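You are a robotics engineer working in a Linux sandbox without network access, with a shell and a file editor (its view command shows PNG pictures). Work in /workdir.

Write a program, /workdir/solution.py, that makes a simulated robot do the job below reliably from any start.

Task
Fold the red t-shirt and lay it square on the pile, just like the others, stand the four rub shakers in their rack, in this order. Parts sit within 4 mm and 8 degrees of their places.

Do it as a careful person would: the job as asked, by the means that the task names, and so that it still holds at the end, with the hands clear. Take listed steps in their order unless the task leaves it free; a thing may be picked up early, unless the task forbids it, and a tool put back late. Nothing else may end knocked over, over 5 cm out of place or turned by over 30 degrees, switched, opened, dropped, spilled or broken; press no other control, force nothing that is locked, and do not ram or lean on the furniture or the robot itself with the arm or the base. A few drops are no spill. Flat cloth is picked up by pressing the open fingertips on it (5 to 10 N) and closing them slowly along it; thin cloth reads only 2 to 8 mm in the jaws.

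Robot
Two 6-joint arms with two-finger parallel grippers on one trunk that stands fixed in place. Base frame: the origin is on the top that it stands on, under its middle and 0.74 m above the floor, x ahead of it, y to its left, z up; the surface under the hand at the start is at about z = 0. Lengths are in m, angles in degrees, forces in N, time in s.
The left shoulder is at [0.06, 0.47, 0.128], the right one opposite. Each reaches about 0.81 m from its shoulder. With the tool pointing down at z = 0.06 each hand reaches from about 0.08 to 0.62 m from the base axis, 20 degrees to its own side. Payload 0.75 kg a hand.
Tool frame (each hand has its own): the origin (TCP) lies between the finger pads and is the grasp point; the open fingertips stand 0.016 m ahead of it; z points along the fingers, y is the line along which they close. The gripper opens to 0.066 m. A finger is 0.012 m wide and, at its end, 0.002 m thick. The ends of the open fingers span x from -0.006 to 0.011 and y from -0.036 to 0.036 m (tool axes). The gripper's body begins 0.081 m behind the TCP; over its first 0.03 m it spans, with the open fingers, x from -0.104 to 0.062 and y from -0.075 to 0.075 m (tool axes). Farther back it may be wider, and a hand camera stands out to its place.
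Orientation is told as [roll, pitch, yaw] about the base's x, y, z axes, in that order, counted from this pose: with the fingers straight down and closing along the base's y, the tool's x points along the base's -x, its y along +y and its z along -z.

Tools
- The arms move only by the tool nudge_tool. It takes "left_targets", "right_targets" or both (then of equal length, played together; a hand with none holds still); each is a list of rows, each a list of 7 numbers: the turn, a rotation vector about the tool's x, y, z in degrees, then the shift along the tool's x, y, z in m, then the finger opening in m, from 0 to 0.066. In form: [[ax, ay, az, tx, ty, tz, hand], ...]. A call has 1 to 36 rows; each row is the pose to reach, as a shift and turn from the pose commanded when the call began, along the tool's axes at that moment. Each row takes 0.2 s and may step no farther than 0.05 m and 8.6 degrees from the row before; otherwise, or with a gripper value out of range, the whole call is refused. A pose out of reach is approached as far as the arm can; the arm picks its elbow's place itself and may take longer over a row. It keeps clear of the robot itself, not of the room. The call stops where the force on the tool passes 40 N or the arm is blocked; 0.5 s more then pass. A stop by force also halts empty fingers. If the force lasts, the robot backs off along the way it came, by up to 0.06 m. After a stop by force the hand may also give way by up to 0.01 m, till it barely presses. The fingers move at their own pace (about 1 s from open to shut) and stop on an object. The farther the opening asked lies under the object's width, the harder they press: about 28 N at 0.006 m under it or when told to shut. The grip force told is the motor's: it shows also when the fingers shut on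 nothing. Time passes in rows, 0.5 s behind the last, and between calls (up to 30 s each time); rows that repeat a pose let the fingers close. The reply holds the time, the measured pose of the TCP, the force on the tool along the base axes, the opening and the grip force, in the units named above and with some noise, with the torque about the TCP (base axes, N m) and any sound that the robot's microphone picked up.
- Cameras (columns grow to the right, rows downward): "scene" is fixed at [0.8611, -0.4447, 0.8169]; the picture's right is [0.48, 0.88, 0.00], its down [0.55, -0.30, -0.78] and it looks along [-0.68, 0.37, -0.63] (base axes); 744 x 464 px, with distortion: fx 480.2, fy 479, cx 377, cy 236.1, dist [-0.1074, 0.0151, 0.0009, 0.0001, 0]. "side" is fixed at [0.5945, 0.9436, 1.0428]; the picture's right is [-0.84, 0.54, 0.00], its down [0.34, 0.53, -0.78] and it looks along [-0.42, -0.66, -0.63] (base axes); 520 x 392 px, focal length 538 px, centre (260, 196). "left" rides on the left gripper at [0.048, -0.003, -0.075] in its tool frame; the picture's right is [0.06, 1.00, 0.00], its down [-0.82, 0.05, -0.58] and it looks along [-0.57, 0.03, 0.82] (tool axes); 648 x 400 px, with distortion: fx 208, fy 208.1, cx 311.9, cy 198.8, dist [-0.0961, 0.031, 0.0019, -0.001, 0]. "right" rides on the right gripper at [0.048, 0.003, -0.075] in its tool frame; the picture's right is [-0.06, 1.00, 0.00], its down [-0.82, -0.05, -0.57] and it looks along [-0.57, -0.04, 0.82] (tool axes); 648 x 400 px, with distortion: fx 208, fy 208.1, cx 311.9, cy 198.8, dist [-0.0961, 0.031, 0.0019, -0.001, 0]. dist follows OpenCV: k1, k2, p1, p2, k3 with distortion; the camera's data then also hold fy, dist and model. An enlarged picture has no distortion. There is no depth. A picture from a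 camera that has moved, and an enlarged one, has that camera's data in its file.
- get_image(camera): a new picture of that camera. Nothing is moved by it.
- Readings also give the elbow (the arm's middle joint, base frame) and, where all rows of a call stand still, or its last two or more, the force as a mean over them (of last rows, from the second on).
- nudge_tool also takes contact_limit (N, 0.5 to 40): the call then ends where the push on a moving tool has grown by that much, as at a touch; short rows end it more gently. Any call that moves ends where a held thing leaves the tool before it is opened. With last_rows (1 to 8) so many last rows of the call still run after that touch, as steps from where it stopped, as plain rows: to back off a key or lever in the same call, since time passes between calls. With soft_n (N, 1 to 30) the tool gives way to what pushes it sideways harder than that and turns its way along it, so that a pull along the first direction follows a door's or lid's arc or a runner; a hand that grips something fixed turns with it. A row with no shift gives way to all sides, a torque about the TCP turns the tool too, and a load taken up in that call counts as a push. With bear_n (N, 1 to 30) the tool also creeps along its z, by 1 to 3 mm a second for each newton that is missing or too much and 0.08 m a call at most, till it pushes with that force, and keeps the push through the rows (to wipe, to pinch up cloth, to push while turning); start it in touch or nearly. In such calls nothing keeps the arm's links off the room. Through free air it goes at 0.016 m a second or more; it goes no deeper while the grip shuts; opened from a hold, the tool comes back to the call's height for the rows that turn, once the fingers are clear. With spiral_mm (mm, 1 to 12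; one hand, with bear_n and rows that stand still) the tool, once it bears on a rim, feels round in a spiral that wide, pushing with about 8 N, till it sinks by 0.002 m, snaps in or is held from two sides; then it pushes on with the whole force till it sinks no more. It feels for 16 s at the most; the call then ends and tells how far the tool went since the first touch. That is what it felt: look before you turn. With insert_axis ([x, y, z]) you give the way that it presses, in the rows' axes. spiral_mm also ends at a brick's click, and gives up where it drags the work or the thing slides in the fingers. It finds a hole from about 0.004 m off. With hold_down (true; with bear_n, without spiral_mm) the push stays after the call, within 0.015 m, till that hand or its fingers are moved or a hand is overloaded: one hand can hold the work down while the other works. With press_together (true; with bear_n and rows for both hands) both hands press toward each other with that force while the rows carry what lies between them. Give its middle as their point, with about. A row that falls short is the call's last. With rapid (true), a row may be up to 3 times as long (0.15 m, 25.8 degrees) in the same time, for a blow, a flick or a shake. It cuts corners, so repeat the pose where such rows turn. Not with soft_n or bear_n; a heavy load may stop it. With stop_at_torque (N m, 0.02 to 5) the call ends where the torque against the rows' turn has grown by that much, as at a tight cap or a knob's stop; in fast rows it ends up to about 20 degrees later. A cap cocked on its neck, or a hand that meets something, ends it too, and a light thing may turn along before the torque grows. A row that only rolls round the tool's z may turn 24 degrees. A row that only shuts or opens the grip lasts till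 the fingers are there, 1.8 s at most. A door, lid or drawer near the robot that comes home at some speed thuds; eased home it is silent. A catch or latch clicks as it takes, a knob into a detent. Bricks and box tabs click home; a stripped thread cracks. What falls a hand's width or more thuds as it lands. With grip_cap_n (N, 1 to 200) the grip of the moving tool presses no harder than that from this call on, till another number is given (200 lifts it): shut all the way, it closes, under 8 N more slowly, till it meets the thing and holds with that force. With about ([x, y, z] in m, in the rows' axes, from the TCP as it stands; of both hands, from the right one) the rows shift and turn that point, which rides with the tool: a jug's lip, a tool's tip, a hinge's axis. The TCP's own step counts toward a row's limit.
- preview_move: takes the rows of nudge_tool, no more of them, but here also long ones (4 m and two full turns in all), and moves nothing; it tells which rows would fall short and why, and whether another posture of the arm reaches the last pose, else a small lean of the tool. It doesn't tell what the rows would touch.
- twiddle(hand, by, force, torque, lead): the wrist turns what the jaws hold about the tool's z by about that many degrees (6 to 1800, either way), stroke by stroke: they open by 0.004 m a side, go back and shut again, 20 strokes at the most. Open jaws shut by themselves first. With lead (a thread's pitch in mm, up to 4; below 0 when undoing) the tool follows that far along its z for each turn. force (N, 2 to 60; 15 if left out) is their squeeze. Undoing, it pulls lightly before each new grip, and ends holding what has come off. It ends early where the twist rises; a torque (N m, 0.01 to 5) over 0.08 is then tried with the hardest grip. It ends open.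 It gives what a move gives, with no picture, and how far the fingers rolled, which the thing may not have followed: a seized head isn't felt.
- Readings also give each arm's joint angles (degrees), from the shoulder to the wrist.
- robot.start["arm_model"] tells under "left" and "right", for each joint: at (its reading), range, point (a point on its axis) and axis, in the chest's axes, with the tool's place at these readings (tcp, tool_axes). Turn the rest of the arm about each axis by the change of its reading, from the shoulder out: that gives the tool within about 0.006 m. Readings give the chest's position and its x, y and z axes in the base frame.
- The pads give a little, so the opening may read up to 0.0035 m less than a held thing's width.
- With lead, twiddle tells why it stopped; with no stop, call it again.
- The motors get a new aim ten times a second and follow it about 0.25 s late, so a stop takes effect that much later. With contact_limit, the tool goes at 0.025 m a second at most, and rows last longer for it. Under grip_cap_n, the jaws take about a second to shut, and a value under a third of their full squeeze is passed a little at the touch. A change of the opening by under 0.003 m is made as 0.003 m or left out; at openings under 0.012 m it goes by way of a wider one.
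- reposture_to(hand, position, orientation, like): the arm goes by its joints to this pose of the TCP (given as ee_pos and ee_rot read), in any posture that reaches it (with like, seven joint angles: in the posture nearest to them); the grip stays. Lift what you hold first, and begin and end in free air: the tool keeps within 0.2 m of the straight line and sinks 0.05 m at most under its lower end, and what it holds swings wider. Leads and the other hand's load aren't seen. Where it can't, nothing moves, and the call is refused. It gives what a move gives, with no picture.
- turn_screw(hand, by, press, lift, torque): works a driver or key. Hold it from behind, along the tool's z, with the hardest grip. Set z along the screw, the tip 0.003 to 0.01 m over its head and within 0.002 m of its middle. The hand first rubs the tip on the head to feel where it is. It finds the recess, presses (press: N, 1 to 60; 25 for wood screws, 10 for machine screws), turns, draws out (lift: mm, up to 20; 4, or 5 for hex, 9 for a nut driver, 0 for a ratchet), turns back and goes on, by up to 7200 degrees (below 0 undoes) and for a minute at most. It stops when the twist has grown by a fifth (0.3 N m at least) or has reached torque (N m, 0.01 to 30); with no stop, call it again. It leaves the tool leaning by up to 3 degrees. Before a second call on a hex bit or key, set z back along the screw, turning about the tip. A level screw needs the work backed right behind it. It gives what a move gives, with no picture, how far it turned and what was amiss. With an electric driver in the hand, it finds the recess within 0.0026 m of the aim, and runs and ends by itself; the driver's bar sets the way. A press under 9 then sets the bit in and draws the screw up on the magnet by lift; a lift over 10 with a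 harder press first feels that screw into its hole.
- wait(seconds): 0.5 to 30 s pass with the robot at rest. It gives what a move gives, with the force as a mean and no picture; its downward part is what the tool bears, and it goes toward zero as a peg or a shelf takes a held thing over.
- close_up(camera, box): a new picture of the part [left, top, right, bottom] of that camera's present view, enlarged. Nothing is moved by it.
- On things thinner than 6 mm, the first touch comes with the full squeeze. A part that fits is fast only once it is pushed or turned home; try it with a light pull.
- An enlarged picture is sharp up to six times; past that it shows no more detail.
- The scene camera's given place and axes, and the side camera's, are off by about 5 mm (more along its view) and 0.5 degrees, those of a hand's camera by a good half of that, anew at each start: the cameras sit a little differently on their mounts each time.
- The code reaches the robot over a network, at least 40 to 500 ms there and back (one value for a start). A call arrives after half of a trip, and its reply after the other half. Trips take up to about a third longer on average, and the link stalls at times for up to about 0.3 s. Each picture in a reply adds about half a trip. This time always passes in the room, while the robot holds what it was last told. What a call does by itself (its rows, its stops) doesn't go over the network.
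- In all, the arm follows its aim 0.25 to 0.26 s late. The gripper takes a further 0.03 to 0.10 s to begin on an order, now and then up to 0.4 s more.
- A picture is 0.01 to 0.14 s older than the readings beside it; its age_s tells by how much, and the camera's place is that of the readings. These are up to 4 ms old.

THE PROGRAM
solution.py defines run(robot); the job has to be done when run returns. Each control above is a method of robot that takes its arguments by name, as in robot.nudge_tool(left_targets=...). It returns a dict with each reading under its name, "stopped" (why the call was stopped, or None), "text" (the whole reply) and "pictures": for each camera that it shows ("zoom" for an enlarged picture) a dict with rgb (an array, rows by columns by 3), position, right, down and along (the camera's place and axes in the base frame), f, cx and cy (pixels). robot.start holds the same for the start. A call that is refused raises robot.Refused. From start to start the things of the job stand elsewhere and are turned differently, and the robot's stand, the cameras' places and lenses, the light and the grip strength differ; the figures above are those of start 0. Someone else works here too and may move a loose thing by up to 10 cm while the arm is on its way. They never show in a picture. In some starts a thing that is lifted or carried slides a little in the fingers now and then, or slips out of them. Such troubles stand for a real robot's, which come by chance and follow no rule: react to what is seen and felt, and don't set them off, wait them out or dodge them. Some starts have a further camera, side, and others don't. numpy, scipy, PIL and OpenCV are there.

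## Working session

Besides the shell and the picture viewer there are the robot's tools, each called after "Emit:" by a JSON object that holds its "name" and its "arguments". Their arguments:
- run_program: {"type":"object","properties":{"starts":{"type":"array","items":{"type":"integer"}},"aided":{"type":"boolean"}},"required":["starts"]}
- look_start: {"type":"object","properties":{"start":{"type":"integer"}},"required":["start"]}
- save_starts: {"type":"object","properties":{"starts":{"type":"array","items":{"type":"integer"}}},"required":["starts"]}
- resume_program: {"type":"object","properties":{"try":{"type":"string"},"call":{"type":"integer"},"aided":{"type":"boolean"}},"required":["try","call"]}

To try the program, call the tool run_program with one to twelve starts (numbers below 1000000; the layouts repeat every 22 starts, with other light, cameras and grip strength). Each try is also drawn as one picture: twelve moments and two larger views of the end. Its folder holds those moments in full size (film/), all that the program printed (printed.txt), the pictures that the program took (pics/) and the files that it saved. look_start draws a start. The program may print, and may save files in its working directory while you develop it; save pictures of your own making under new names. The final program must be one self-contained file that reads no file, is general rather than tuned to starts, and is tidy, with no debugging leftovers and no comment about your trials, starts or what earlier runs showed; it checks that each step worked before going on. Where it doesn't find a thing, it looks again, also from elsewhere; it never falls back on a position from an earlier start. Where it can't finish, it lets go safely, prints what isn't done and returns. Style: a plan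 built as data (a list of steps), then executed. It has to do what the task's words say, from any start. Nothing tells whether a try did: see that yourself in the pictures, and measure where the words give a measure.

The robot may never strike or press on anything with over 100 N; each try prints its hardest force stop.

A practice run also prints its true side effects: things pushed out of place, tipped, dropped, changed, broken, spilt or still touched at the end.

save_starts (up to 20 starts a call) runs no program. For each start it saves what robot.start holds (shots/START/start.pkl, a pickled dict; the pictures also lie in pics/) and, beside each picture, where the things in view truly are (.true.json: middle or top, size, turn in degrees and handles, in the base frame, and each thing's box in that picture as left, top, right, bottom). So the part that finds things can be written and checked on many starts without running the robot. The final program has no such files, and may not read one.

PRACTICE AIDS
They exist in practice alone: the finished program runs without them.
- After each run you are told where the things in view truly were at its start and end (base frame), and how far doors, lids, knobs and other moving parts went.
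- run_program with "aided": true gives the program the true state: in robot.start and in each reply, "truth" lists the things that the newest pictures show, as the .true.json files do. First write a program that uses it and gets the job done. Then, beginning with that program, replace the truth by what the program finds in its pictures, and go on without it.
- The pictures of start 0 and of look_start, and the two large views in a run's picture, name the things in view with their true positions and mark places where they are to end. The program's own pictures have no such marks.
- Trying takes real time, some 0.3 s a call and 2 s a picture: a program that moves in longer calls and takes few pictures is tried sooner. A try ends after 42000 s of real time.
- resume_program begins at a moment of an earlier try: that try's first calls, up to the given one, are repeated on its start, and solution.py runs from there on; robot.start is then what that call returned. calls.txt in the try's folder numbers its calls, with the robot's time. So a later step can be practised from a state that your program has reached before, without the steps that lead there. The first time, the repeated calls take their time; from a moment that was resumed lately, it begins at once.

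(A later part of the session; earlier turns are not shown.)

```bash
cd /workdir/dev; cat g_shake.py
```

```text
# ---------------------------------------------------------------- what stands on the table

PILE_OUTLINE = rectangle(0.199, 0.18)
PILE_HEIGHT = 0.06
PILE_TOP = 0.095           # with the shirt on it
RINGS = rectangle(RING_PITCH, RING_PITCH)[[3, 0, 2, 1]]
# Left hand's views of its half of the table (the right's are mirrored): x, y, distance, yaw, lean, toward.
SURVEY_VIEWS = ((0.12, 0.26, 0.40, -90, 0, 0), (0.25, 0.47, 0.40, 0, 0, 0),
                (0.20, 0.45, 0.36, 0, 20, 180), (0.36, 0.35, 0.45, 0, 0, 0))
FURTHER_VIEWS = ((0.34, 0.10, 0.40, -30, 20, -60), (0.10, 0.66, 0.38, 90, 0, 0), (0.00, 0.28, 0.36, -90, 20, -120),
                 (0.42, 0.52, 0.36, 0, 20, 20))
BASE = Frame(np.zeros(3), 0.0)
TRUNK_RADIUS = 0.05


def look_round(rig, stations):
    views = [view for station in stations for view in look_from_both_sides(rig, BASE, *station)]
    return views + [rig.look(camera) for camera in rig.fixed_cameras]


def spot_pile(views):
    """Rough frame of the pile, which is red and lies round a yellow flame; or None."""
    grid = np.stack(np.meshgrid(np.arange(0.0, 0.6, 0.006), np.arange(-0.7, 0.7, 0.006), [PILE_HEIGHT]), -1)[:, :, 0]
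    votes = cv2.blur(sum(np.nan_to_num(view.sample(view.yellow(), grid)) for view in views), (5, 5))
    if votes.max() < 0.5:
        return None
    return spot(views, View.cloth, PILE_OUTLINE, PILE_HEIGHT - 0.01, around(grid.reshape(-1, 3)[votes.argmax()], 0.16))


def around(middle, radius):
    return lambda points: np.linalg.norm((points - middle)[..., :2], axis=-1) < radius


class Table:
    """Where the things of the job were last seen."""

    def __init__(self, rig):
        self.rig = rig
        self.pile = self.rack = None
        self.loose = []              # shakers that are not in the rack
        self.filled = []             # rings that hold one

    def is_known(self):
        return bool(self.pile and self.rack) and len(self.loose) + len(self.filled) == len(RINGS)

    def survey(self, rounds=(SURVEY_VIEWS, FURTHER_VIEWS)):
        """Find the pile, the rack and all shakers, looking further afield if one of them is missing."""
        views = []
        for stations in rounds:
            views += look_round(self.rig, stations)
            self.pile = self.pile or spot_pile(views)
            self.rack = spot(views, View.brown, rectangle(RACK_SIDE, RACK_SIDE), RACK_FLOOR) or self.rack
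            if self.pile and self.rack:
                self.inspect_rack()
                seated = [standing_at(self.ring(index)) for index in self.filled]
                self.loose = spot_shakers(views, self.floor, seated)[:len(RINGS) - len(seated)]
                if self.is_known():
                    return
        if not (self.pile and self.rack):
            raise Mishap("the pile or the rack cannot be found")

    def inspect_rack(self):
        """Measure the rack from above, and see which of its rings a shaker sits in."""
        rig, hand = self.rig, self.rig.nearer_hand(self.rack.origin)
        offsets, found = {}, None
        for distance in (0.3, 0.215):
            rig.travel({hand: rig.arms[hand].viewpoint(self.rack.point(-0.02, 0, RACK_FLOOR), distance,
                                                       pointing_down(self.rack.yaw))}, grip=WIDE_OPEN)
            view = rig.look(hand)
            found = fit_rack(view, self.rack) or found
            self.rack = found or self.rack
            for index in range(len(RINGS)):
                seat = standing_at(self.ring(index))
                seen = fit_shaker(view, seat, height_spread=0.012)
                if seen:
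                    offsets[index] = seen.centre - seat.centre
        filled = [index for index, offset in offsets.items() if np.hypot(*offset[:2]) < 0.01 and offset[2] < 0.008]
        # A nearly full rack is hidden by its shakers, which then vouch for its place.
        if not found and len(filled) < 3:
            raise Mishap("the rack is not where it was")
        self.filled = filled

    def ring(self, index):
        return self.rack.point(*RINGS[index], RACK_FLOOR + self.rack.origin[2])

    def floor(self, points):
        """Height of what a shaker would rest on at some points."""
        on_rack = (abs(self.rack.local(points)) < RACK_SIDE / 2).all(-1)
        on_pile = (abs(self.pile.local(points)) < PILE_OUTLINE.max(0)).all(-1)
        return 0.025 * on_rack + 0.08 * on_pile

    def obstacles(self, but=None):
        """Upright cylinders that cover what stands on the table: rows of x, y, radius and top."""
        rows = [(*arm.shoulder[:2], radius, top) for arm in self.rig.arms.values()
                for radius, top in ((0.105, 0.02), (0.07, 0.2))]
        rows += [(*BASE.origin[:2], TRUNK_RADIUS, 1.0)]
        rows += [(*self.pile.point(*corner)[:2], 0.068, PILE_TOP) for corner in PILE_OUTLINE / 2 if self.pile is not but]
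        rows += [(*self.ring(index)[:2], 0.05, RACK_TOP) for index in range(len(RINGS))]
        rows += [(*self.ring(index)[:2], SHAKER_RADIUS, RACK_FLOOR + SHAKER_HEIGHT) for index in self.filled]
        rows += [(*shaker.centre[:2], SHAKER_RADIUS, shaker.centre[2] + SHAKER_HEIGHT / 2) if shaker.stands
                 else (*shaker.centre[:2], 0.05, shaker.centre[2] + SHAKER_RADIUS)
                 for shaker in self.loose if shaker is not but]
        return np.array(rows)

    def free_spots(self, arm, near, but, allowed=lambda spot: True):
        """Bare places within an arm's easy reach, the nearest to a point first."""
        obstacles = self.obstacles(but)
        spots = [np.array([x, y, 0.0]) for x in np.arange(0.07, 0.46, 0.025) for y in np.arange(-0.65, 0.66, 0.025)]
        spots = [spot for spot in spots if 0.18 < arm.distance(spot) < 0.54 and allowed(spot)
                 and (np.linalg.norm(spot[:2] - obstacles[:, :2], axis=1) - obstacles[:, 2]).min() > 0.065]
        return sorted(spots, key=lambda spot: gap(spot, near))[:120]


# ---------------------------------------------------------------- handling shakers

GRIP_HEIGHT = 0.066        # of the TCP over a shaker's foot
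STAND_OFF = 0.065          # from the last look to the grasp
SLIDE_ROOM = 0.045         # a shaker that slides farther than this has left the fingers
RUN_IN = 0.012             # way that the arm takes to settle into a new direction
HANDOVER_PLACE = np.array([0.24, 0.0, 0.0])
UPRIGHT_LEANS = (0, -12, 12, -24, 24)
LYING_LEANS = (-45, 45, -55, 55, -65, 65, -73, 73)
CROSSWISE_LEANS = (-90, 90, -78, 78, -105, 105, -120, 120)
# Points that bound the open hand and the wrist, in the tool's frame.
HAND_POINTS = np.array([(x, side * y, z) for side in (-1, 1) for x, y, z in (
    (0, 0.036, 0.016), (0, 0.044, -0.01), (0, 0.058, -0.045), (0, 0.075, -0.081), (0.04, 0.075, -0.081),
    (0.07, 0.02, -0.07), (-0.104, 0.03, -0.081), (-0.05, 0.03, -0.081),
    (0.035, 0.035, -0.14), (-0.035, 0.035, -0.14), (0.035, 0.035, -0.21), (-0.035, 0.035, -0.21))])


def clearance(target, obstacles):
    """Room between the open hand and the obstacles or the table."""
    points = HAND_POINTS @ target[:3, :3].T + target[:3, 3]
    beside = np.linalg.norm(points[:, None, :2] - obstacles[:, :2], axis=2) - obstacles[:, 2]
    return min(np.maximum(beside, points[:, 2:] - obstacles[:, 3]).min(), points[:, 2].min() + 0.005)


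def grasp_pose(shaker, roll, lean):
    """Tool pose round a shaker: rolled about its axis, and leaning from it about the line of the fingers."""
    return shaker.pose @ pose((GRIP_HEIGHT - SHAKER_HEIGHT / 2) * Z, pointing_down(roll) @ turn(Y, lean))


def backed_off(target):
    return shifted(target, -STAND_OFF * target[:3, 2])


def grasps(arm, shaker, leans, obstacles):
    """The rolls and leans within reach that leave the hand some room, the best first."""
    options = []
    for roll in arm.outward(shaker.centre) + np.arange(-150, 151, 10) if shaker.stands else (0, 180):
        for lean in leans:
            target = grasp_pose(shaker, roll, lean)
            room = min(clearance(target, obstacles), clearance(backed_off(target), obstacles))
            if room > -0.002 and all(map(arm.reaches, (target, backed_off(target), shifted(target, 0.11 * Z)))):
                strain = 1e-4 * abs(lean) + 0.002 * abs(arm.joints(target)[5])
                options.append((min(room, 0.022) - strain, roll, lean))
    return [option[1:] for option in sorted(options, reverse=True)]


def first_place(arm, goals, lean, obstacles):
    """The first of some goals that a shaker held with this lean can be put at, with the grasp there; or None."""
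    return next(((goal, roll, lean) for goal in goals for roll, _ in grasps(arm, goal, [lean], obstacles)), None)


def plan_move(arm, shaker, feet, obstacles):
    """A grasp, and the place that it leads to. A lying shaker that cannot be stood up
    from where it lies is laid in the open first, with its cap away from the arm."""
    lying = (Shaker(foot + SHAKER_RADIUS * Z, heading(arm.outward(foot) + aside))
             for foot in feet for aside in (0, 60, -60))
    ways = [(UPRIGHT_LEANS if shaker.stands else LYING_LEANS, [standing_at(foot) for foot in feet[:30]])]
    if not shaker.stands:
        ways.append((CROSSWISE_LEANS, [goal for goal in lying if grasps(arm, goal, LYING_LEANS[:2], obstacles)]))
    for leans, goals in ways:
        for grasp in grasps(arm, shaker, leans, obstacles):
            place = first_place(arm, goals, grasp[1], obstacles)
            if place:
                return grasp, place
    raise Mishap("a shaker cannot be got at")


def carrying_path(arm, start, end, obstacles, lowest):
    """Poses that swing a held shaker round the arm's base, clear of the trunk
    and no higher than the things on the way demand."""
    shares = np.linspace(0, 1, 25)
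    ends = [place[:3, 3] for place in (start, end)]
    bearings = np.interp(shares, [0, 1], [arm.outward(point) for point in ends])
    distances = np.interp(shares, [0, 1], [arm.distance(point) for point in ends])
    low = obstacles[obstacles[:, 3] < 0.15]
    path = []
    for joints, angle, distance in zip(np.linspace(arm.joints(start), arm.joints(end), len(shares)), bearings, distances):
        point = arm.shoulder + distance * heading(angle)
        while gap(point, BASE.origin) < min(0.2, *(gap(end, BASE.origin) - 0.001 for end in ends)):
            point = point - 0.005 * heading(angle)
        gaps = np.linalg.norm(point[:2] - low[:, :2], axis=1) - low[:, 2]
        foot = max(lowest, (low[:, 3] + SLIDE_ROOM - 4 * np.maximum(gaps - 0.045, 0)).max())
        swung = arm.chain(joints)[2]
        place = pose(at_height(point, GRIP_HEIGHT + foot), turn(Z, angle - arm.outward(swung[:3, 3])) @ swung[:3, :3])
        path.append(arm.upright(tip_of(place), place[:3, :3]))
    return path


class ShakerWork:
    """Moves shakers out of the way, from arm to arm and into the rack."""

    def __init__(self, rig, table, in_the_way):
        self.rig, self.table, self.in_the_way = rig, table, in_the_way

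    def look_again(self):
        self.rig.let_go()
        self.table.survey([SURVEY_VIEWS + FURTHER_VIEWS])

    def _blocking(self):
        return [shaker for shaker in self.table.loose if self.in_the_way(shaker.centre, 0.0) or not shaker.stands]

    def _check_count(self):
        if not self.table.is_known():
            raise Mishap("a shaker is missing")

    def are_clear(self):
        self._check_count()
        return not self._blocking()

    def clear_one(self):
        shaker = self._blocking()[0]
        self._shift(self.rig.nearer_hand(shaker.centre), shaker, shaker.centre,
                    lambda spot: not self.in_the_way(spot, 0.015))

    def are_racked(self):
        self.table.inspect_rack()
        self._check_count()
        return not self.table.loose

    def advance_one(self):
        """Put a shaker into the rack; or first stand it up, or pass it over by way of the table."""
        hand = self.rig.nearer_hand(self.table.rack.origin)
        arm = self.rig.arms[hand]
        shaker = min(self.table.loose, key=lambda loose: (
            gap(loose.centre, self.table.rack.origin) > 0.12, loose.stands, arm.distance(loose.centre)))
        helper = self.rig.nearer_hand(shaker.centre)
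        if shaker.stands and arm.distance(shaker.centre) < 0.56:
            self._rack(hand, shaker)
        else:
            self._shift(helper, shaker, shaker.centre if helper == hand else HANDOVER_PLACE)
            self.rig.rest(helper)

    def _shift(self, hand, shaker, near, allowed=lambda spot: True):
        """Stand a shaker on the bare table, as near to a point as may be."""
        place = self._fetch(hand, shaker, self.table.free_spots(self.rig.arms[hand], near, shaker, allowed))
        if place:
            self._set_down(hand, shaker, *place)

    def _rack(self, hand, shaker):
        table = self.table
        place = self._fetch(hand, shaker, [table.ring(index) for index in range(len(RINGS))
                                           if index not in table.filled])
        if place and self._insert(hand, grasp_pose(*place)):
            self._let_go(hand)
            table.loose.remove(shaker)
        elif place:
            self._put_aside(hand, shaker, place[2])

    def _fetch(self, hand, shaker, feet):
        """Pick a shaker up and bring it over the first of some places that suits; returns that place.
        If it slides in the fingers, it is put aside for a new grasp, and there is no such place."""
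        rig, arm, obstacles = self.rig, self.rig.arms[hand], self.table.obstacles(shaker)
        rig.make_room_for(hand)
        grasp, place = self._take_aim(hand, shaker, feet, obstacles)
        target = grasp_pose(shaker, *grasp)
        rig.follow({hand: [blend(backed_off(target), target, 0.25), target]}, step=0.012)
        rig.settle({hand: target}, tolerance=0.0015)
        rig.set_grip([hand], [0.0])
        self._check_hold(hand)
        held = np.linalg.inv(target) @ shaker.pose
        cover = cap_cover(rig.look(hand), rig.where(hand) @ held)
        path = carrying_path(arm, target, grasp_pose(*place), obstacles, 0.03 if shaker.stands else 0.11)
        for _ in self._carry(hand, path):
            if shaker.stands and cap_cover(rig.look(hand), rig.where(hand) @ held) < cover - 0.12:
                print("a shaker has slid in the fingers; taking it anew")
                self._put_aside(hand, shaker, grasp[1])
                return None
        return place

    def _take_aim(self, hand, shaker, feet, obstacles):
        """Bring the open hand before a shaker, and look till the shaker is seen to stay where it is."""
        rig = self.rig
        for _ in range(4):
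            grasp, place = plan_move(rig.arms[hand], shaker, feet, obstacles)
            rig.travel({hand: backed_off(grasp_pose(shaker, *grasp))}, grip=WIDE_OPEN)
            seen = fit_shaker(rig.look(hand), shaker, 0.012 if self.table.floor(shaker.centre) else 0.004)
            if not seen:
                break
            moved = np.linalg.norm(seen.centre - shaker.centre)
            shaker.centre, shaker.axis = seen.centre, seen.axis
            if moved < 0.012:
                return grasp, place
        raise Mishap("a shaker is not where it was")

    def _carry(self, hand, path):
        """Follow a path with a shaker in short legs, and yield after each."""
        steps = self.rig.even_steps([self.rig.where(hand), *path])
        for first in range(0, len(steps), 5):
            arrived = self.rig.follow({hand: steps[first:first + 5]}, step=0.03)
            self._check_hold(hand)
            if not arrived:
                self.rig.follow({hand: steps[first:first + 5][-1:]}, step=0.02)
            yield

    def _check_hold(self, hand):
        if not 0.036 < self.rig.opening(hand) < 0.051:
            raise Mishap("the hand has no hold of its shaker")

    def _lower(self, hand, target):
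        """Go down gently to a pose or till something is touched; returns how far above the pose that is.
        The first stretch is not felt for, since the joints' friction turns round in it."""
        self.rig.follow({hand: [shifted(self.rig.where(hand), -RUN_IN * Z)]}, step=0.004)
        self.rig.follow({hand: [target]}, step=0.004, contact_limit=9)
        self._check_hold(hand)
        return self.rig.where(hand)[2, 3] - target[2, 3]

    def _insert(self, hand, seat):
        """Lower a held shaker into a ring, feeling for the opening if it meets the rim."""
        rig = self.rig
        entry = shifted(seat, (RACK_TOP - RACK_FLOOR + 0.007 + RUN_IN) * Z)
        rig.follow({hand: [entry]}, step=0.008)
        rig.settle({hand: entry}, tolerance=0.0012)
        above = self._lower(hand, shifted(seat, -0.004 * Z))
        if not 0.011 < above < 0.032:
            return above < 0.032
        rig.set_grip([hand], [0.0] * 10, bear_n=6, spiral_mm=5, insert_axis=(-rig.arms[hand].read[2, :3]).tolist())
        self._check_hold(hand)
        return rig.where(hand)[2, 3] - seat[2, 3] < 0.007

    def _put_aside(self, hand, shaker, lean):
        """Stand a held shaker on the nearest bare place."""
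        arm, here, obstacles = self.rig.arms[hand], self.rig.where(hand), self.table.obstacles(shaker)
        place = first_place(arm, map(standing_at, self.table.free_spots(arm, here[:3, 3], shaker)), lean, obstacles)
        if not place:
            raise Mishap("there is no room to put a shaker down")
        for _ in self._carry(hand, carrying_path(arm, here, grasp_pose(*place), obstacles, SLIDE_ROOM)):
            pass
        self._set_down(hand, shaker, *place)

    def _set_down(self, hand, shaker, goal, roll, lean):
        """Lower a held shaker to the table, let go and see that it stays there."""
        self._lower(hand, shifted(grasp_pose(goal, roll, lean), -0.007 * Z))
        self._let_go(hand)
        seen = fit_shaker(self.rig.look(hand), goal)
        if not seen:
            raise Mishap("a shaker is not where it was put")
        shaker.centre, shaker.axis = seen.centre, seen.axis

    def _let_go(self, hand):
        self.rig.resume_from_reading(hand)
        self.rig.set_grip([hand], [WIDE_OPEN])
        self.rig.follow({hand: [backed_off(self.rig.where(hand))]}, step=0.02)
```

```bash
cd /workdir/dev; cat h_shirt.py i_plan.py; cat y_log.py z1.py
```

```text
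# ---------------------------------------------------------------- moving the pile

# Both hands reach the pile here, and the folded shirt waits just in front of it.
MEETING_PLACE = Frame(np.array([0.405, 0.04, 0.0]), 0.0)
WAITING_PLACE = Frame(MEETING_PLACE.point(-0.228, 0), 0.0)
PUSH_LEANS = sorted(range(14, 37, 2), key=lambda lean: abs(lean - 20))
PACKAGE = rectangle(0.19, 0.18)                # outline of a folded shirt: u runs from its collar to its fold


def route(start):
    """Frames that take the pile to the meeting place, round the corner of the waiting shirt."""
    aside = start.origin[1] - MEETING_PLACE.origin[1]
    corner = Frame(MEETING_PLACE.point(0, aside - 0.03 * np.sign(aside)), 0.6 * start.yaw)
    stops = [start, corner, MEETING_PLACE] if abs(aside) > 0.12 else [start, MEETING_PLACE]
    return [start] + [first.toward(second, share) for first, second in zip(stops, stops[1:]) for share in (0.5, 1)]


def pushed_way(start, goal, side):
    """Frames through which a push toward one of its sides takes the pile as near to a goal as it can.
    The pile goes square to the fingers and turns slowly with them."""
    frames = [start]
    while frames[-1].local(goal.origin) @ heading(side)[:2] > 0.005:
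        last = frames[-1]
        aimed = last.yaw + wrap(bearing(last.local(goal.origin)) - side)
        yaw = np.clip(np.clip(aimed, goal.yaw - 16, goal.yaw + 16), last.yaw - 1, last.yaw + 1)
        frames.append(Frame(last.origin + 0.01 * heading(yaw + side), yaw))
    return frames


def pushing_poses(arm, frames, side, obstacles):
    """Poses of the open fingertips, low against the pile: first with a gap, then for each frame that is in reach."""
    depth = abs(PILE_OUTLINE.max(0) @ heading(side)[:2])
    reverse = 180 * (abs(wrap(frames[0].yaw + side - arm.outward(frames[0].origin))) > 110)
    poses = []
    for frame, room in zip([frames[0], *frames], [0.04] + [0.0] * len(frames)):
        toward = frame.yaw + side
        tip = at_height(frame.origin - (depth + room) * heading(toward), 0.011)
        leaning = (tip_pose(tip, pointing_down(toward + reverse, lean, toward)) for lean in PUSH_LEANS)
        target = next(filter(arm.reaches, leaning), None)
        if target is None or clearance(target, obstacles) < 0.005:
            break
        poses.append(target)
    return poses


class PileWork:
    """Brings the pile within reach of both hands, and back to where it was."""

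    def __init__(self, rig, table):
        self.rig, self.table = rig, table
        self.home = None             # set once the pile has been taken from its place
        self.height = PILE_HEIGHT    # of its top

    def look(self):
        rig, pile = self.rig, self.table.pile
        hand = rig.nearer_hand(pile.origin)
        rig.make_room_for(hand)
        rig.travel({hand: rig.arms[hand].viewpoint(pile.point(-0.02, 0, self.height), 0.36, pointing_down(pile.yaw))},
                   grip=WIDE_OPEN)
        return rig.look(hand)

    def outline(self, view, height):
        return cloth_outline([view], self.table.pile, height, ground=lambda view: ~view.cloth())

    def measure(self):
        """Find the pile's frame from straight above it."""
        for _ in range(3):
            before, points = self.table.pile, self.outline(self.look(), self.height - 0.01)
            pile = track(before, points, PACKAGE, lambda local: (abs(local) < 0.15).all(1), 0.015)
            points = pile.local(points)
            if np.mean(abs(to_outline(points[(abs(points) < 0.15).all(1)], PACKAGE)[0]) < 0.015) < 0.6:
                raise Mishap("the pile is not where it was")
            self.table.pile = pile
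            if gap(pile.origin, before.origin) < 0.025:
                return

    def look_again(self):
        self.rig.let_go()
        views = [self.look()] + [self.rig.look(camera) for camera in self.rig.fixed_cameras]
        near, on_shirt = around(self.table.pile.origin, 0.25), around(WAITING_PLACE.origin, 0.1)
        self.table.pile = spot(views, View.cloth, PILE_OUTLINE, self.height - 0.01,
                               lambda points: near(points) & ~on_shirt(points)) or self.table.pile
        self.measure()

    def is_fetched(self):
        self.measure()
        return self.table.pile.is_near(MEETING_PLACE, 0.02, 7)

    def fetch(self):
        pile = self.table.pile
        steer(self.rig, self.rig.nearer_hand(pile.origin), route(pile), self.height, 7)
        self.home, self.table.pile = self.home or pile, MEETING_PLACE

    def is_home(self):
        self.measure()
        return not self.home or self.table.pile.is_near(self.home, 0.028, 21)

    def push_back(self):
        """Make the push that brings the pile nearest to its place. A push from the side leaves the shirt
        alone; only where no hand gets behind the pile is it slid by its top."""
        rig, pile, pushes = self.rig, self.table.pile, []
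        for hand, side in product(HANDS, (0, 90, 180, 270)):
            frames = pushed_way(pile, self.home, side)
            poses = pushing_poses(rig.arms[hand], frames, side, self.table.obstacles(but=pile))
            if len(poses) > 2:
                pushes.append((hand, poses, frames[len(poses) - 2]))
        if pushes:
            self._push(*min(pushes, key=lambda push: gap(push[2].origin, self.home.origin)))
        else:
            steer(rig, rig.nearer_hand(pile.origin), [pile, self.home], self.height, 16)
            self.table.pile = self.home

    def _push(self, hand, poses, end):
        rig = self.rig
        rig.make_room_for(hand)
        approach_cloth(rig, {hand: shifted(poses[0], 0.11 * Z)}, WIDE_OPEN)
        rig.follow({hand: poses}, step=0.015)
        rig.follow({hand: [shifted(rig.where(hand), 0.8 * (poses[0] - poses[1])[:3, 3] + 0.01 * Z)]}, step=0.015)
        self.table.pile = end


# ---------------------------------------------------------------- folding the shirt

# Left hand's views of the flat shirt (the right's are mirrored): u, v, distance, yaw, lean, toward.
CALIBRATION_VIEWS = (
    (0.35, 0.00, 0.36, -120, 35, -80), (0.35, 0.16, 0.36, -60, 35, -140), (0.06, 0.11, 0.41, 0, 35, -90),
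    (0.09, 0.00, 0.35, 0, 20, -60), (0.21, 0.14, 0.33, 10, 25, 10), (0.33, 0.08, 0.30, 30, 35, -160))
HEM = PATTERN[:, 0].max()
STATIONS = (0.04, 0.12, 0.2, 0.28, 0.36)       # where along the shirt its width is measured
FOLD_LINE = 0.085
# Ways of the fingertips from a pinch to where the cloth is laid: u, v toward the hand's own side, and height.
SLEEVE_WAY = ((0.121, 0.205, 0.004), (0.109, 0.15, 0.066), (0.101, 0.096, 0.12), (0.104, 0.031, 0.062),
              (0.116, -0.013, 0.022))
HEM_CORNER_WAY = ((0.368, 0.06, 0.04), (0.376, 0.03, 0.018))
# Way of the fold up onto the pile: u in the pile's frame, and height.
CLIMB = ((-0.14, 0.1), (-0.12, 0.17), (-0.085, 0.19), (-0.03, 0.195), (0.02, 0.17), (0.053, 0.125), (0.074, 0.082))
COLLAR_END = 0.01
COLLAR_ARC = 0.9
SHOULDER = (0.022, 0.016, 0.052)


def leaning_inward(frame, hand):
    """Tool rotation that closes along a frame's u and leaves room for the other hand."""
    inward = frame.yaw - 90.0 * SIDE[hand]
    return pointing_down(inward, 28, inward)


class ShirtWork:
    """Folds the shirt's sides in and its collar over its hem, turns it round and draws it onto the pile."""

    def __init__(self, rig, table, pile_work):
        self.rig, self.table, self.pile_work = rig, table, pile_work
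        self.frame = None            # of the open shirt at its neck; once halved, of its middle
        self.shape = PATTERN         # its outline in that frame
        self.points = None           # that outline as last seen
        self.halved = self.laid = False
        self.faults = []

    def is_found(self):
        return self.frame is not None

    def find(self):
        """Find the shirt, and use its known outline to measure the errors of both arms."""
        rig = self.rig
        views = [rig.look(camera) for camera in (*rig.fixed_cameras, *HANDS)]
        frame = spot(views, View.red, PATTERN, CLOTH_HEIGHT)
        frame = frame or spot(views + look_round(rig, SURVEY_VIEWS + FURTHER_VIEWS), View.red, PATTERN, CLOTH_HEIGHT)
        if not frame:
            raise Mishap("the shirt cannot be found")
        views = [view for station in CALIBRATION_VIEWS for view in look_from_both_sides(rig, frame, *station)]
        frame, fits = calibrate(list(rig.arms.values()), views, frame)
        if min(fits) < 0.7:
            for arm in rig.arms.values():
                arm.error = np.zeros_like(arm.error)
            raise Mishap("the pictures do not agree on the shirt's outline")
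        self.frame = frame

    def in_the_way(self, point, margin):
        """Whether the shirt, the pile or the hands that move them sweep a point."""
        shirt = self.frame
        patches = [(Frame(shirt.point(0.19, 0), shirt.yaw), 0.31, 0.235),
                   (Frame(shirt.point(0.12, 0), shirt.yaw), 0.13, 0.315), (WAITING_PLACE, 0.15, 0.225)]
        patches += [(frame, 0.145, 0.135) for frame in route(self.table.pile)]
        return any((abs(frame.local(point)) < [length + margin, width + margin]).all()
                   for frame, length, width in patches)

    def _middle(self):
        """Frame of the shirt's middle, pointing away from the robot."""
        return Frame(self.frame.point(0 if self.halved else 0.19, 0), (self.frame.yaw + 90) % 180 - 90)

    def _look(self):
        return look_from_both_sides(self.rig, self._middle(), 0, 0, 0.42, -90, 25, -90)

    def _outline(self, views, height):
        pile = [self.table.pile.world(share * PILE_OUTLINE, z) for share in (0.6, 1.1) for z in (0, PILE_HEIGHT)]
        return cloth_outline(views, self._middle(), height, hidden=pile)

    def look_again(self):
        self.pile_work.look_again()
        if not self.laid:
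            views = self._look() + [self.rig.look(camera) for camera in self.rig.fixed_cameras]
            on_pile = around(self.table.pile.origin, 0.12)
            self.frame = spot(views, View.cloth, self.shape, 0.01, lambda points: ~on_pile(points),
                              self.frame.yaw) or self.frame

    def _measure_open(self, changed_side=0):
        points = self._outline(self._look(), 0.005)
        self.frame = track(self.frame, points, self.shape, lambda local: (local[:, 1] * changed_side < 0.06)
                           & (abs(local[:, 1]) < 0.27) & (local[:, 0] < 0.45), 0.002)
        self.points = self.frame.local(points)

    def _measure_halved(self):
        """Set the frame on the halved shirt's middle and square with its fold and sides."""
        views = self._look()
        points = self._outline(views, 0.01)
        for _ in range(2):
            self.frame = track(self.frame, points, PACKAGE, lambda local: (abs(local) < 0.13).all(1), 0.008)
        self.points = self.frame.local(points)
        if flame_in(views, self.frame, 0.025) is None or np.mean((abs(self.points) < 0.13).all(1)) < 0.85:
            raise Mishap("the shirt does not lie folded with its print on top")

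    def _overhang(self, hand):
        """The point of the outline that lies farthest out on a hand's side; v counts toward that side."""
        points = self.points * [1, SIDE[hand]]
        points = points[points[:, 1] < np.where(points[:, 0] < 0.2, 0.26, 0.2)]
        return np.median(points[np.argsort(points[:, 1])[-3:]], 0)

    def side_is_in(self, hand):
        side = SIDE[hand]
        self._measure_open(side)
        if self._overhang(hand)[1] < 0.2:
            widths = [edge(self.points, 1, side * 0.1, (u - 0.015, u + 0.015), 0.06) for u in STATIONS]
            own = np.vstack([HALF_PATTERN[:7] * [1, side], [(0.008, widths[0])], np.c_[STATIONS, widths], [(HEM, widths[-1])]])
            other = self.shape[self.shape[:, 1] * side < 0]
            self.shape = np.vstack([own, other] if side > 0 else [other, own[::-1]])
        return self._overhang(hand)[1] < FOLD_LINE + 0.028

    def fold_side(self, hand):
        """Lay the sleeve inward, or else the corner of the hem, or else whatever still sticks out."""
        u, v = self._overhang(hand)
        if v > 0.2:
            self._fold_over(hand, SLEEVE_WAY, 32)
        elif u > 0.27:
            self._fold_over(hand, ((u, v - 0.011, 0.004), (u + 0.01, 0.1, 0.045), *HEM_CORNER_WAY), 0)
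        else:
            self._fold_over(hand, ((u, v - 0.011, 0.004), (u, FOLD_LINE, v - 0.07), (u, 2 * FOLD_LINE - v, 0.022)), 0)

    def _fold_over(self, hand, way, twist):
        """Pinch the cloth at the first point of a way and lay it at the last, twisting the hand meanwhile."""
        arm, side, shirt = self.rig.arms[hand], SIDE[hand], self.frame
        inward = heading(shirt.yaw - side * 90)
        tips = [shirt.point(u, side * v, height) for u, v, height in way]
        twists = np.interp([v for _, v, _ in way], [way[-1][1], way[0][1]], [twist, -twist])
        rotations = [pointing_down(shirt.yaw + side * angle) for angle in twists]
        pinch(self.rig, {hand: arm.level_jaws(tips[0], rotations[0])}, 0.03, {hand: inward})
        carry_cloth(self.rig, {hand: list(map(arm.upright, tips[1:], rotations[1:]))}, inward)

    def is_halved(self):
        if self.halved:
            self._measure_halved()
        else:
            self._measure_open()
        return self.halved

    def fold_in_half(self):
        """Lay the shoulders on the hem, which brings the collar and the print on top."""
        shirt, points = self.frame, self.points
        u, end = SHOULDER[0], edge(points, 0, HEM, (-0.03, 0.03)) - COLLAR_END - (SHOULDER[0] - 0.016)
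        shoulders, hems = ({hand: edge(points, 1, side * FOLD_LINE, band) for hand, side in SIDE.items()}
                           for band in ((0.015, 0.045), (0.3, 0.37)))
        drift = (sum(hems.values()) - sum(shoulders.values())) / 2
        peak = COLLAR_ARC * (end - u) / 2 - 0.006
        targets, paths, inward = {}, {}, {}
        for hand, side in SIDE.items():
            arm, rotation, v = self.rig.arms[hand], leaning_inward(shirt, hand), shoulders[hand] - side * SHOULDER[1]
            targets[hand] = arm.level_jaws(shirt.point(u, v, 0.012), rotation)
            paths[hand] = [arm.upright(shirt.point(u + share * (end - u), v + share * drift,
                                                   0.012 + 0.016 * share + peak * (1 - abs(2 * share - 1))), rotation)
                           for share in (0.25, 0.5, 0.75, 1.0)]
            inward[hand] = heading(shirt.yaw - side * 30)
        pinch(self.rig, targets, SHOULDER[2], inward)
        carry_cloth(self.rig, paths, heading(shirt.yaw))
        self.frame, self.shape, self.halved = Frame(shirt.point(HEM - 0.075, 0), shirt.yaw + 180), PACKAGE, True

    def is_turned(self):
        self._measure_halved()
        return self.frame.is_near(WAITING_PLACE, 0.02, 8)

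    def turn_round(self):
        """Slide the halved shirt to its waiting place, turning its collar toward the robot."""
        start, hand = self.frame, self.rig.nearer_hand(self.frame.origin)
        spin = wrap(WAITING_PLACE.yaw - start.yaw)
        if abs(spin) > 120:
            spin = -SIDE[hand] * (-SIDE[hand] * spin % 360)
        steer(self.rig, hand, [Frame(start.toward(WAITING_PLACE, share).origin,
                                     start.yaw + 1.06 * spin * np.clip((share - 0.1) / 0.7, 0, 1))
                               for share in np.linspace(0, 1, 11)], 0.014, 4)
        self.frame = WAITING_PLACE

    def is_laid(self):
        if not self.laid:
            self._measure_halved()
            return False
        pile, view = self.table.pile, self.pile_work.look()
        points = pile.local(self.pile_work.outline(view, PILE_TOP - 0.015))
        off = abs(abs(np.percentile(points, [1, 99], axis=0)) - PILE_OUTLINE.max(0)).max()
        if off > 0.06 or flame_in([view], pile, PILE_TOP) is None:
            raise Mishap("the shirt does not lie on the pile")
        if off > 0.025:
            self.faults.append(f"an edge of the shirt lies {off:.3f} m from the pile's")
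        return True

    def lay_on_pile(self):
        """Draw the shirt onto the pile, unless one of them must first be brought back in line."""
        if not self.table.pile.is_near(MEETING_PLACE, 0.035, 12):
            self.pile_work.fetch()
            self.pile_work.measure()
        elif not self.frame.is_near(WAITING_PLACE, 0.035, 15):
            self.turn_round()
        else:
            self._draw_onto_pile()

    def _draw_onto_pile(self):
        """Lift the fold with both hands, high enough not to drag the pile, and lay it on the pile's."""
        arms, shirt, pile = self.rig.arms, self.frame, self.table.pile
        fold = edge(self.points, 0, 0.095, (-0.06, 0.06), 0.03)
        left, right = (edge(self.points, 1, side * 0.09, (fold - 0.05, fold - 0.015)) for side in (1, -1))
        spread = (left - right) / 2 - 0.02
        start = Frame(shirt.point(fold - 0.018, (left + right) / 2), shirt.yaw)
        bars = [Frame(pile.point(u, share * pile.local(start.origin)[1]), pile.yaw + share * wrap(shirt.yaw - pile.yaw))
                for (u, _), share in zip(CLIMB, (0.8, 0.3) + (0,) * len(CLIMB))]
        paths = {hand: [arms[hand].upright(bar.point(0, side * spread, height), leaning_inward(bar, hand))
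                        for bar, (_, height) in zip(bars, CLIMB)] for hand, side in SIDE.items()}
        pinch(self.rig, {hand: arms[hand].level_jaws(start.point(0, side * spread, 0.018), leaning_inward(start, hand))
                         for hand, side in SIDE.items()}, 0.046, dict.fromkeys(HANDS, -heading(shirt.yaw)))
        carry_cloth(self.rig, paths, heading(pile.yaw))
        self.laid, self.pile_work.height = True, PILE_TOP - 0.005


# ---------------------------------------------------------------- the plan

@dataclass
class Step:
    name: str
    is_done: Callable          # looks, and tells whether the step's aim is reached
    act: Callable              # works toward that aim
    look_again: Callable       # frees the hands and finds things anew after a mishap
    tries: int = 5


def execute(step):
    """Look and act in turn till the step is seen to be done; False if it never is."""
    upset = False
    for tries_left in range(step.tries, -1, -1):
        try:
            if upset:
                step.look_again()
            upset = False
            if step.is_done():
                return True
            if tries_left:
                step.act()
        except Mishap as mishap:
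            print(f"{step.name}: {mishap}")
            upset = True
    return False


def run(robot):
    rig = Rig(robot)
    table = Table(rig)
    pile = PileWork(rig, table)
    shirt = ShirtWork(rig, table, pile)
    shakers = ShakerWork(rig, table, shirt.in_the_way)
    put_pile_back = Step("push the pile back to its place", pile.is_home, pile.push_back, pile.look_again, 8)
    plan = [
        Step("find the shirt", shirt.is_found, shirt.find, rig.let_go, 3),
        Step("find the pile, the rack and the shakers", table.is_known, table.survey, rig.let_go, 3),
        Step("stand the shakers out of the way", shakers.are_clear, shakers.clear_one, shakers.look_again, 12),
        *(Step(f"fold the shirt's {hand} side in", partial(shirt.side_is_in, hand), partial(shirt.fold_side, hand),
               shirt.look_again) for hand in HANDS),
        Step("fold the shirt in half", shirt.is_halved, shirt.fold_in_half, shirt.look_again),
        Step("turn the shirt round", shirt.is_turned, shirt.turn_round, shirt.look_again),
        Step("slide the pile to the shirt", pile.is_fetched, pile.fetch, pile.look_again),
        Step("lay the shirt on the pile", shirt.is_laid, shirt.lay_on_pile, shirt.look_again),
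        put_pile_back,
        Step("stand the shakers in the rack", shakers.are_racked, shakers.advance_one, shakers.look_again, 18),
    ]
    while plan and execute(plan[0]):
        plan.pop(0)
    if pile.home and put_pile_back in plan[1:] and execute(put_pile_back):
        plan.remove(put_pile_back)
    try:
        rig.let_go()
    except Mishap as mishap:
        print(f"Not done: take the hands away ({mishap})")
    for line in [f"Not done: {step.name}" for step in plan] + [f"Not neat: {fault}" for fault in shirt.faults]:
        print(line)


# ======== dev logging
import pickle, traceback
KEYS={0: [0.8611, -0.4447, 0.8169], 1: [0.7478, 0.2271, 0.8163], 2: [0.8541, 0.2491, 0.8313], 3: [0.2683, 0.7929, 1.0738], 4: [0.9828, 0.1521, 0.8279], 5: [0.6093, -0.5188, 1.1902], 6: [0.0495, -0.5448, 0.9983], 7: [0.6767, -0.1217, 0.9905], 8: [1.1013, 0.6173, 0.9086], 9: [0.7106, -0.5382, 1.1465], 10: [-0.0473, 0.7638, 1.2941], 11: [0.7795, 0.3854, 0.6086], 12: [1.0785, 0.3218, 0.8714], 13: [0.6958, 0.1759, 0.9681], 14: [0.8486, 0.0836, 0.8948], 15: [0.3443, 0.847, 0.6523], 16: [0.9339, 0.4815, 1.0687], 17: [-0.0033, 0.5659, 0.8991], 18: [0.7715, 0.384, 0.8658], 19: [0.6913, 0.3875, 0.81], 20: [0.5069, 0.4492, 0.9773], 21: [1.0272, 0.0637, 0.7745], 22: [0.7999, 0.1817, 0.9378], 23: [0.2074, -1.2481, 1.2381], 24: [0.7654, 0.2095, 0.9243], 25: [1.0669, 0.2261, 0.9479], 26: [0.9275, 0.2658, 0.8678], 27: [0.5721, -0.3276, 0.8598], 28: [0.6448, -0.2214, 0.9765], 29: [0.5665, 0.3926, 0.9526], 30: [0.0231, -0.8779, 0.8083], 31: [0.7595, -0.2829, 0.7368], 32: [0.5636, 0.5141, 0.9338], 33: [0.6334, 0.3467, 0.8107], 34: [0.804, 0.0475, 0.7408], 35: [0.8356, -0.385, 1.1967], 36: [1.1995, 0.1278, 1.0251], 37: [1.5198, 0.0324, 1.1095], 38: [0.946, 0.1506, 1.2001], 39: [0.8218, 0.1685,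 0.7879]}
def start_no(robot):
    p=robot.start['pictures']['scene']['position']
    return min(KEYS,key=lambda k:np.abs(np.array(KEYS[k])-p).sum())
LOG=[]
def log(*a):
    s=' '.join(str(np.round(x,3)) if isinstance(x,(np.ndarray,float)) else str(x) for x in a); LOG.append(s); open('log.txt','w').write('\n'.join(LOG)+'\n')
def mosaic(name,views,frame,h=.006,u=(-.06,.44),v=(-.27,.27),res=.001,pts=None,lines=()):
    g=np.stack(np.meshgrid(np.arange(*u,res),np.arange(*v,res),indexing='ij'),-1); W=frame.world(g,h); ims=[]
    for V in views:
        im=np.nan_to_num(V.sample(V.rgb,W)).astype(np.uint8)[...,::-1].copy()
        for a,b in lines: cv2.line(im,*[(int((p[1]-v[0])/res),int((p[0]-u[0])/res)) for p in (a,b)],(0,255,0),1)
        ims.append(im)
    cv2.imwrite(name+'.png',np.hstack(ims))
def zoom(rig,cam,P,r=.25):
    V=rig.look(cam) if cam in HANDS else rig.fixed[cam]
    px=V.project(np.array([P+[a,b,c] for a in(-r,r) for b in(-r,r) for c in(0,.1)])); H,W=V.rgb.shape[:2]
    box=[max(0,px[:,0].min()),max(0,px[:,1].min()),min(W,px[:,0].max()),min(H,px[:,1].max())]
    try: rig.robot.close_up(camera=cam,box=[int(b) for b in box])
    except Exception as e: log('zoom',e)

mm=lambda v:(np.asarray(v)*1000).round().astype(int).tolist()
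def fr(f): return mm(f.origin[:2])+[round(float(f.yaw),1)] if f else None
W={}
def spy(cls,name,f,pre=None):
    old=cls[name] if isinstance(cls,dict) else getattr(cls,name)
    def new(*a,**k):
        if pre: pre(*a)
        r=old(*a,**k); f(r,*a); return r
    cls.__setitem__(name,new) if isinstance(cls,dict) else setattr(cls,name,new)
_print=print
def print(*a): log('PRINT',round(W['rig'].reply['clock']),*a); _print(*a)
def truths():
    return W['rig'].robot.get_image(camera='scene').get('truth',[]) if 'truth' in W['rig'].robot.start else []
def truth_now(tag,f):
    T=truths(); t=[t for t in T if t['name']=='red t-shirt']; P=sorted([t for t in T if t['name'].startswith('folded')],key=lambda t:-t['centre'][2])
    if P and f is None: f=Frame(at_height(P[0]['centre'],0),P[0]['yaw']-90)
    if t and f: log('T',tag,'corners',mm(f.local(t[0]['corners'])),'hem',mm(f.local(t[0]['own_corners'][:2])),'neck',mm(f.local(t[0]['neck'])),'top',t[0]['top_z'],'slabs',fr(f),[mm(f.local(p['centre'])) for p in P[1:]])
def made(s,*a,**k): W[type(s).__name__]=s
def rigged(r,s,robot):
    W['rig']=s; s.fixed={c:View(robot.start['pictures'][c]) for c in s.fixed_cameras}
spy(Rig,'__init__',rigged)
for c in (Table,PileWork,ShirtWork,ShakerWork): spy(c,'__init__',lambda r,s,*a:made(s))
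spy(ShirtWork,'_look',lambda r,s:W.update(views=r)); spy(PileWork,'look',lambda r,s:W.update(view=r))
G=globals()
spy(G,'calibrate',lambda r,*a:log(' cal',fr(r[0]),np.array(r[1])))
spy(G,'pinch',lambda r,rig,T,*a:log(' pinch',[(h[0],rig.opening(h),mm(tip_of(rig.where(h))-tip_of(T[h]))) for h in T],round(rig.reply['clock'])))
spy(G,'holds_cloth',lambda r,rig,h:r or log('  no cloth',h,rig.opening(h)))
spy(Rig,'follow',lambda r,g,*a:r or log('  stop',str(g.reply['stopped'])[:110],[k for k in g.reply if 'reach' in k],[mm(g.where(h)[:3,3]) for h in a[0]]))
spy(PileWork,'measure',lambda r,s:log(' pile',fr(s.table.pile)))
spy(PileWork,'_push',lambda r,s,h,p,e:log(' push',h,len(p),fr(e)))
spy(ShirtWork,'side_is_in',lambda r,s,h:log(' side',h,r,mm(s._overhang(h)),fr(s.frame)))
spy(ShirtWork,'_measure_halved',lambda r,w:log(' halved',fr(w.frame),mm([edge(w.points,0,s*.095,(-.06,.06),.03) for s in(-1,1)]),mm([edge(w.points,1,s*.09,(u-.02,u+.02),.04) for s in(1,-1) for u in(-.05,.06)])))
spy(Table,'survey',lambda r,t:log(' survey',fr(t.pile),fr(t.rack),[mm(s.centre)+([] if s.stands else [round(bearing(s.axis))]) for s in t.loose],t.filled))
spy(Table,'inspect_rack',lambda r,t:log(' rack',fr(t.rack),t.filled))
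spy(ShakerWork,'_take_aim',lambda r,s,h,sh,*a:log(' aim',h,mm(sh.centre),np.round(r[0]),'->',mm(r[1][0].centre),np.round(r[1][1:]),round(s.rig.reply['clock'])))
spy(ShakerWork,'_insert',lambda r,s,h,seat:log(' insert',r,mm(s.rig.where(h)[:3,3]-seat[:3,3])))
def after_step(ok,step):
    rig,sw,t,pw=W['rig'],W['ShirtWork'],W['Table'],W['PileWork']; n=step.name
    log('==',n,ok,round(rig.reply['clock']))
    try:
        pickle.dump(dict(arms={h:dict(a.__dict__) for h,a in rig.arms.items()}),open('arms.pkl','wb'))
        if 'right side' in n: mosaic('m1',W['views'],sw.frame)
        if 'in half' in n: mosaic('m2',W['views'],sw.frame,h=.018,u=(-.15,.15),v=(-.15,.15)); truth_now('half',sw.frame)
        if 'round' in n: mosaic('m3',W['views'],WAITING_PLACE,h=.018,u=(-.15,.15),v=(-.15,.15)); truth_now('turned',sw.frame)
        if 'to the shirt' in n: truth_now('fetched',None)
        if 'lay the' in n: mosaic('m4',[W['view']],t.pile,h=.075,u=(-.15,.15),v=(-.15,.15)); truth_now('laid',None)
        if 'back to' in n: log(' home',fr(pw.home)); mosaic('m5',[W['view']],t.pile,h=.075,u=(-.15,.15),v=(-.15,.15)); truth_now('back',None)
    except Exception: log(traceback.format_exc())
spy(G,'execute',after_step)
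_run=run
VAR={}
def run(robot):
    n=start_no(robot); G.update(VAR.get(n,{})); W['n']=n; log(n,VAR.get(n))
    try: _run(robot); zoom(W['rig'],'scene',W['Table'].pile.point(0,0),.12); zoom(W['rig'],'scene',W['Table'].rack.point(0,0),.1)
    except Exception: log(traceback.format_exc()); raise
H1=dict(SHOULDER=(.022,.016,.052)); H2=dict(SHOULDER=(.026,.016,.046))
VAR.update({0:H1,4:H2,16:H1,17:H2,19:H1,8:H1,13:H1,15:H2,9:H1,3:H2,20:H1,5:H1})
```

```bash
cd /workdir; ls runs | tail -30; ls runs/017_start0 | head -30; ls runs/017_start0/pics | wc -l; cat runs/017_start0/log.txt; cat dev/L.py dev/D.py dev/ed.py; du -sh runs; df -h /workdir | tail -1
```

```text
015_start22
015_start24
015_start28
015_start29
015_start6
015_start7
016_start1
016_start10
016_start11
016_start12
016_start13
016_start15
016_start18
016_start20
016_start3
016_start5
016_start8
016_start9
017_start0
017_start13
017_start15
017_start16
017_start17
017_start19
017_start20
017_start3
017_start4
017_start5
017_start8
017_start9
arms.pkl
calls.txt
film
film.png
log.txt
m1.png
m2.png
m3.png
m4.png
m5.png
pics
printed.txt
solution.py
298
0 {'SHOULDER': (0.022, 0.016, 0.052)}
 cal [120, -57, 1.1] [0.984 1.   ]
== find the shirt True 23
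 rack [347, -399, -0.9] []
 survey [364, 292, -21.0] [347, -399, -0.9] [[130, 252, 46], [10, 282, 46], [226, -570, 46], [208, -426, 46]] []
== find the pile, the rack and the shakers True 42
 aim left [118, 255, 44] [-75.   0.] -> [120, 300, 46] [-71.   0.] 52
  stop stopped in row 7 (left hand): the force on the tool changed by as much as was asked; the commanded pose now li [] [[120, 300, 63]]
== stand the shakers out of the way True 65
 side left False [91, 233] [120, -57, 1.3]
 pinch [('l', 0.0035, [0, -4, 13])] 82
 side left False [331, 143] [122, -47, 0.1]
 pinch [('l', 0.0041, [-2, 0, 7])] 108
 side left True [218, 88] [131, -39, -3.1]
== fold the shirt's left side in True 118
 side right False [90, 238] [132, -40, -2.9]
 pinch [('r', 0.0023, [-1, 2, 14])] 131
 side right False [340, 165] [134, -54, -0.2]
 pinch [('r', 0.0026, [2, 1, 3])] 163
 side right True [102, 105] [138, -57, 0.3]
== fold the shirt's right side in True 172
 pinch [('l', 0.0032, [4, 0, 6]), ('r', 0.0058, [4, 5, 6])] 192
 halved [447, -65, 179.3] [-84, 94] [90, 90, -90, -100]
== fold the shirt in half True 203
T half corners [[78, 81], [-78, 80], [-79, -96], [89, -89]] hem [[-75, -42], [-73, 23]] neck [-66, -2] top 0.053 slabs [447, -65, 179.3] [[88, -365], [93, -372]]
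 halved [447, -65, 179.3] [-84, 94] [90, 90, -90, -101]
 halved [181, 35, 8.3] [-97, 97] [91, 89, -90, -90]
 halved [179, 42, 1.2] [-97, 97] [90, 89, -90, -90]
== turn the shirt round True 250
T turned corners [[-89, -76], [98, -84], [91, 84], [-69, 87]] hem [[-65, -35], [-64, 31]] neck [-92, 7] top 0.039 slabs [179, 42, 1.2] [[189, 255], [185, 262]]
 pile [358, 297, -18.3]
 pile [413, 46, -0.5]
== slide the pile to the shirt True 272
T fetched corners [[-323, -80], [-137, -88], [-144, 81], [-304, 83]] hem [[-300, -39], [-299, 27]] neck [-327, 3] top 0.039 slabs [414, 50, 1.0] [[6, -1], [-1, 6]]
 halved [180, 42, 1.3] [-97, 97] [91, 89, -90, -90]
 pinch [('l', 0.0081, [-3, 2, 2]), ('r', 0.007, [1, 3, -2])] 292
== lay the shirt on the pile True 309
T laid corners [[-70, -105], [93, -91], [90, 79], [-80, 76]] hem [[-66, -41], [-66, 26]] neck [-84, -4] top 0.097 slabs [414, 50, 1.0] [[6, -1], [-1, 6]]
 pile [414, 40, 0.7]
 push right 20 [421, 219, -2.3]
 pile [431, 208, -4.2]
  stop None ['left hand out of reach, approached as far as the arm can'] [[418, 79, 138]]
 push left 11 [435, 298, -2.3]
 pile [436, 298, -3.2]
 push left 3 [435, 288, -4.2]
 pile [436, 280, 0.2]
 push left 4 [437, 300, -1.8]
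 pile [438, 298, -3.1]
 pile [371, 296, -14.6]
== push the pile back to its place True 388
 home [358, 297, -18.3]
T back corners [[87, -93], [90, 80], [-82, 83], [-76, -100]] hem [[-69, -39], [-67, 29]] neck [-90, 2] top 0.094 slabs [371, 306, -13.0] [[8, 2], [2, 3]]
 rack [347, -399, -0.9] []
 aim right [198, -425, 47] [17. 12.] -> [386, -439, 63] [ 5. 12.] 396
 insert True [0, 1, -4]
 rack [345, -400, -1.8] [0]
 aim right [213, -568, 47] [-33.   0.] -> [304, -438, 63] [7. 0.] 427
 insert True [0, 0, -3]
 rack [343, -400, -1.6] [0, 1]
 aim left [7, 284, 45] [-105.    0.] -> [245, 0, 46] [-69.   0.] 457
  stop stopped in row 7 (left hand): the force on the tool changed by as much as was asked; the commanded pose now li [] [[246, 0, 66]]
 rack [343, -400, -1.7] [0, 1]
 aim right [247, 2, 44] [68.  0.] -> [384, -361, 63] [29.  0.] 488
 insert True [-1, 1, -3]
 rack [341, -401, -1.0] [0, 1, 2]
 aim left [120, 300, 44] [-71.   0.] -> [245, 0, 46] [-69.   0.] 521
  stop stopped in row 7 (left hand): the force on the tool changed by as much as was asked; the commanded pose now li [] [[246, 0, 67]]
 rack [341, -401, -0.9] [0, 1, 2]
 aim right [247, 4, 45] [69.  0.] -> [301, -361, 65] [34.  0.] 551
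 insert True [1, 1, -4]
 rack [339, -402, -0.7] [0, 1, 2, 3]
== stand the shakers in the rack True 580
import os
for _f in os.environ.get('M','a_geom b_arm c_view d_cal e_cloth f_find g_shake h_shirt i_plan').split(): exec(compile(open(f'/workdir/dev/{_f}.py').read(),_f,'exec'))
import pickle,glob,json,sys,time
from u import start,truth,loadpic
np.set_printoptions(precision=2,suppress=True,linewidth=200)
def tframe(t):
    C=np.array(t['own_corners'])[:,:2]; n=np.array(t['neck'])[:2]; src=np.array([[.385,.1505],[.385,-.1505],[.079,-.23],[.079,.23],[0,0]]); dst=np.vstack([C,n])
    a=src-src.mean(0); b=dst-dst.mean(0); th=np.arctan2((a[:,0]*b[:,1]-a[:,1]*b[:,0]).sum(),(a*b).sum()); M=np.array([[np.cos(th),np.sin(th)],[-np.sin(th),np.cos(th)]])
    return Frame(np.r_[dst.mean(0)-src.mean(0)@M,0],np.degrees(th))
class Fake:
    def __init__(s,i): s.start=start(i)
"offline data: calibrated views of an earlier run"
from L import *
def load(run,n,name='s0',pat='0[0-2]*'):
    d=pickle.load(open(f'/workdir/runs/{run}_start{n}/{name}.pkl','rb')); arms={}
    for h,v in d.pop('arms').items(): a=Arm.__new__(Arm); a.__dict__.update(v); arms[h]=a
    V=[]
    for f in sorted(glob.glob(f'/workdir/runs/{run}_start{n}/pics/{pat}.png')):
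        c=f.split('_')[-1][:-4]
        if c=='zoom': continue
        v=View(loadpic(f),arms.get(c)); v.name=f.split('/')[-1][:-4]; V.append(v)
    return arms,V,d
def sub(f,a,b):
    s=open(f).read(); assert s.count(a)==1,(f,a,s.count(a)); open(f,'w').write(s.replace(a,b))
def cut(f,a,b,new=''):
    s=open(f).read(); i=s.index(a); j=s.index(b,i) if b else len(s); open(f,'w').write(s[:i]+new+s[j:])
3.4G	runs
/dev/vda        252G  5.0G   77G   7% /
```

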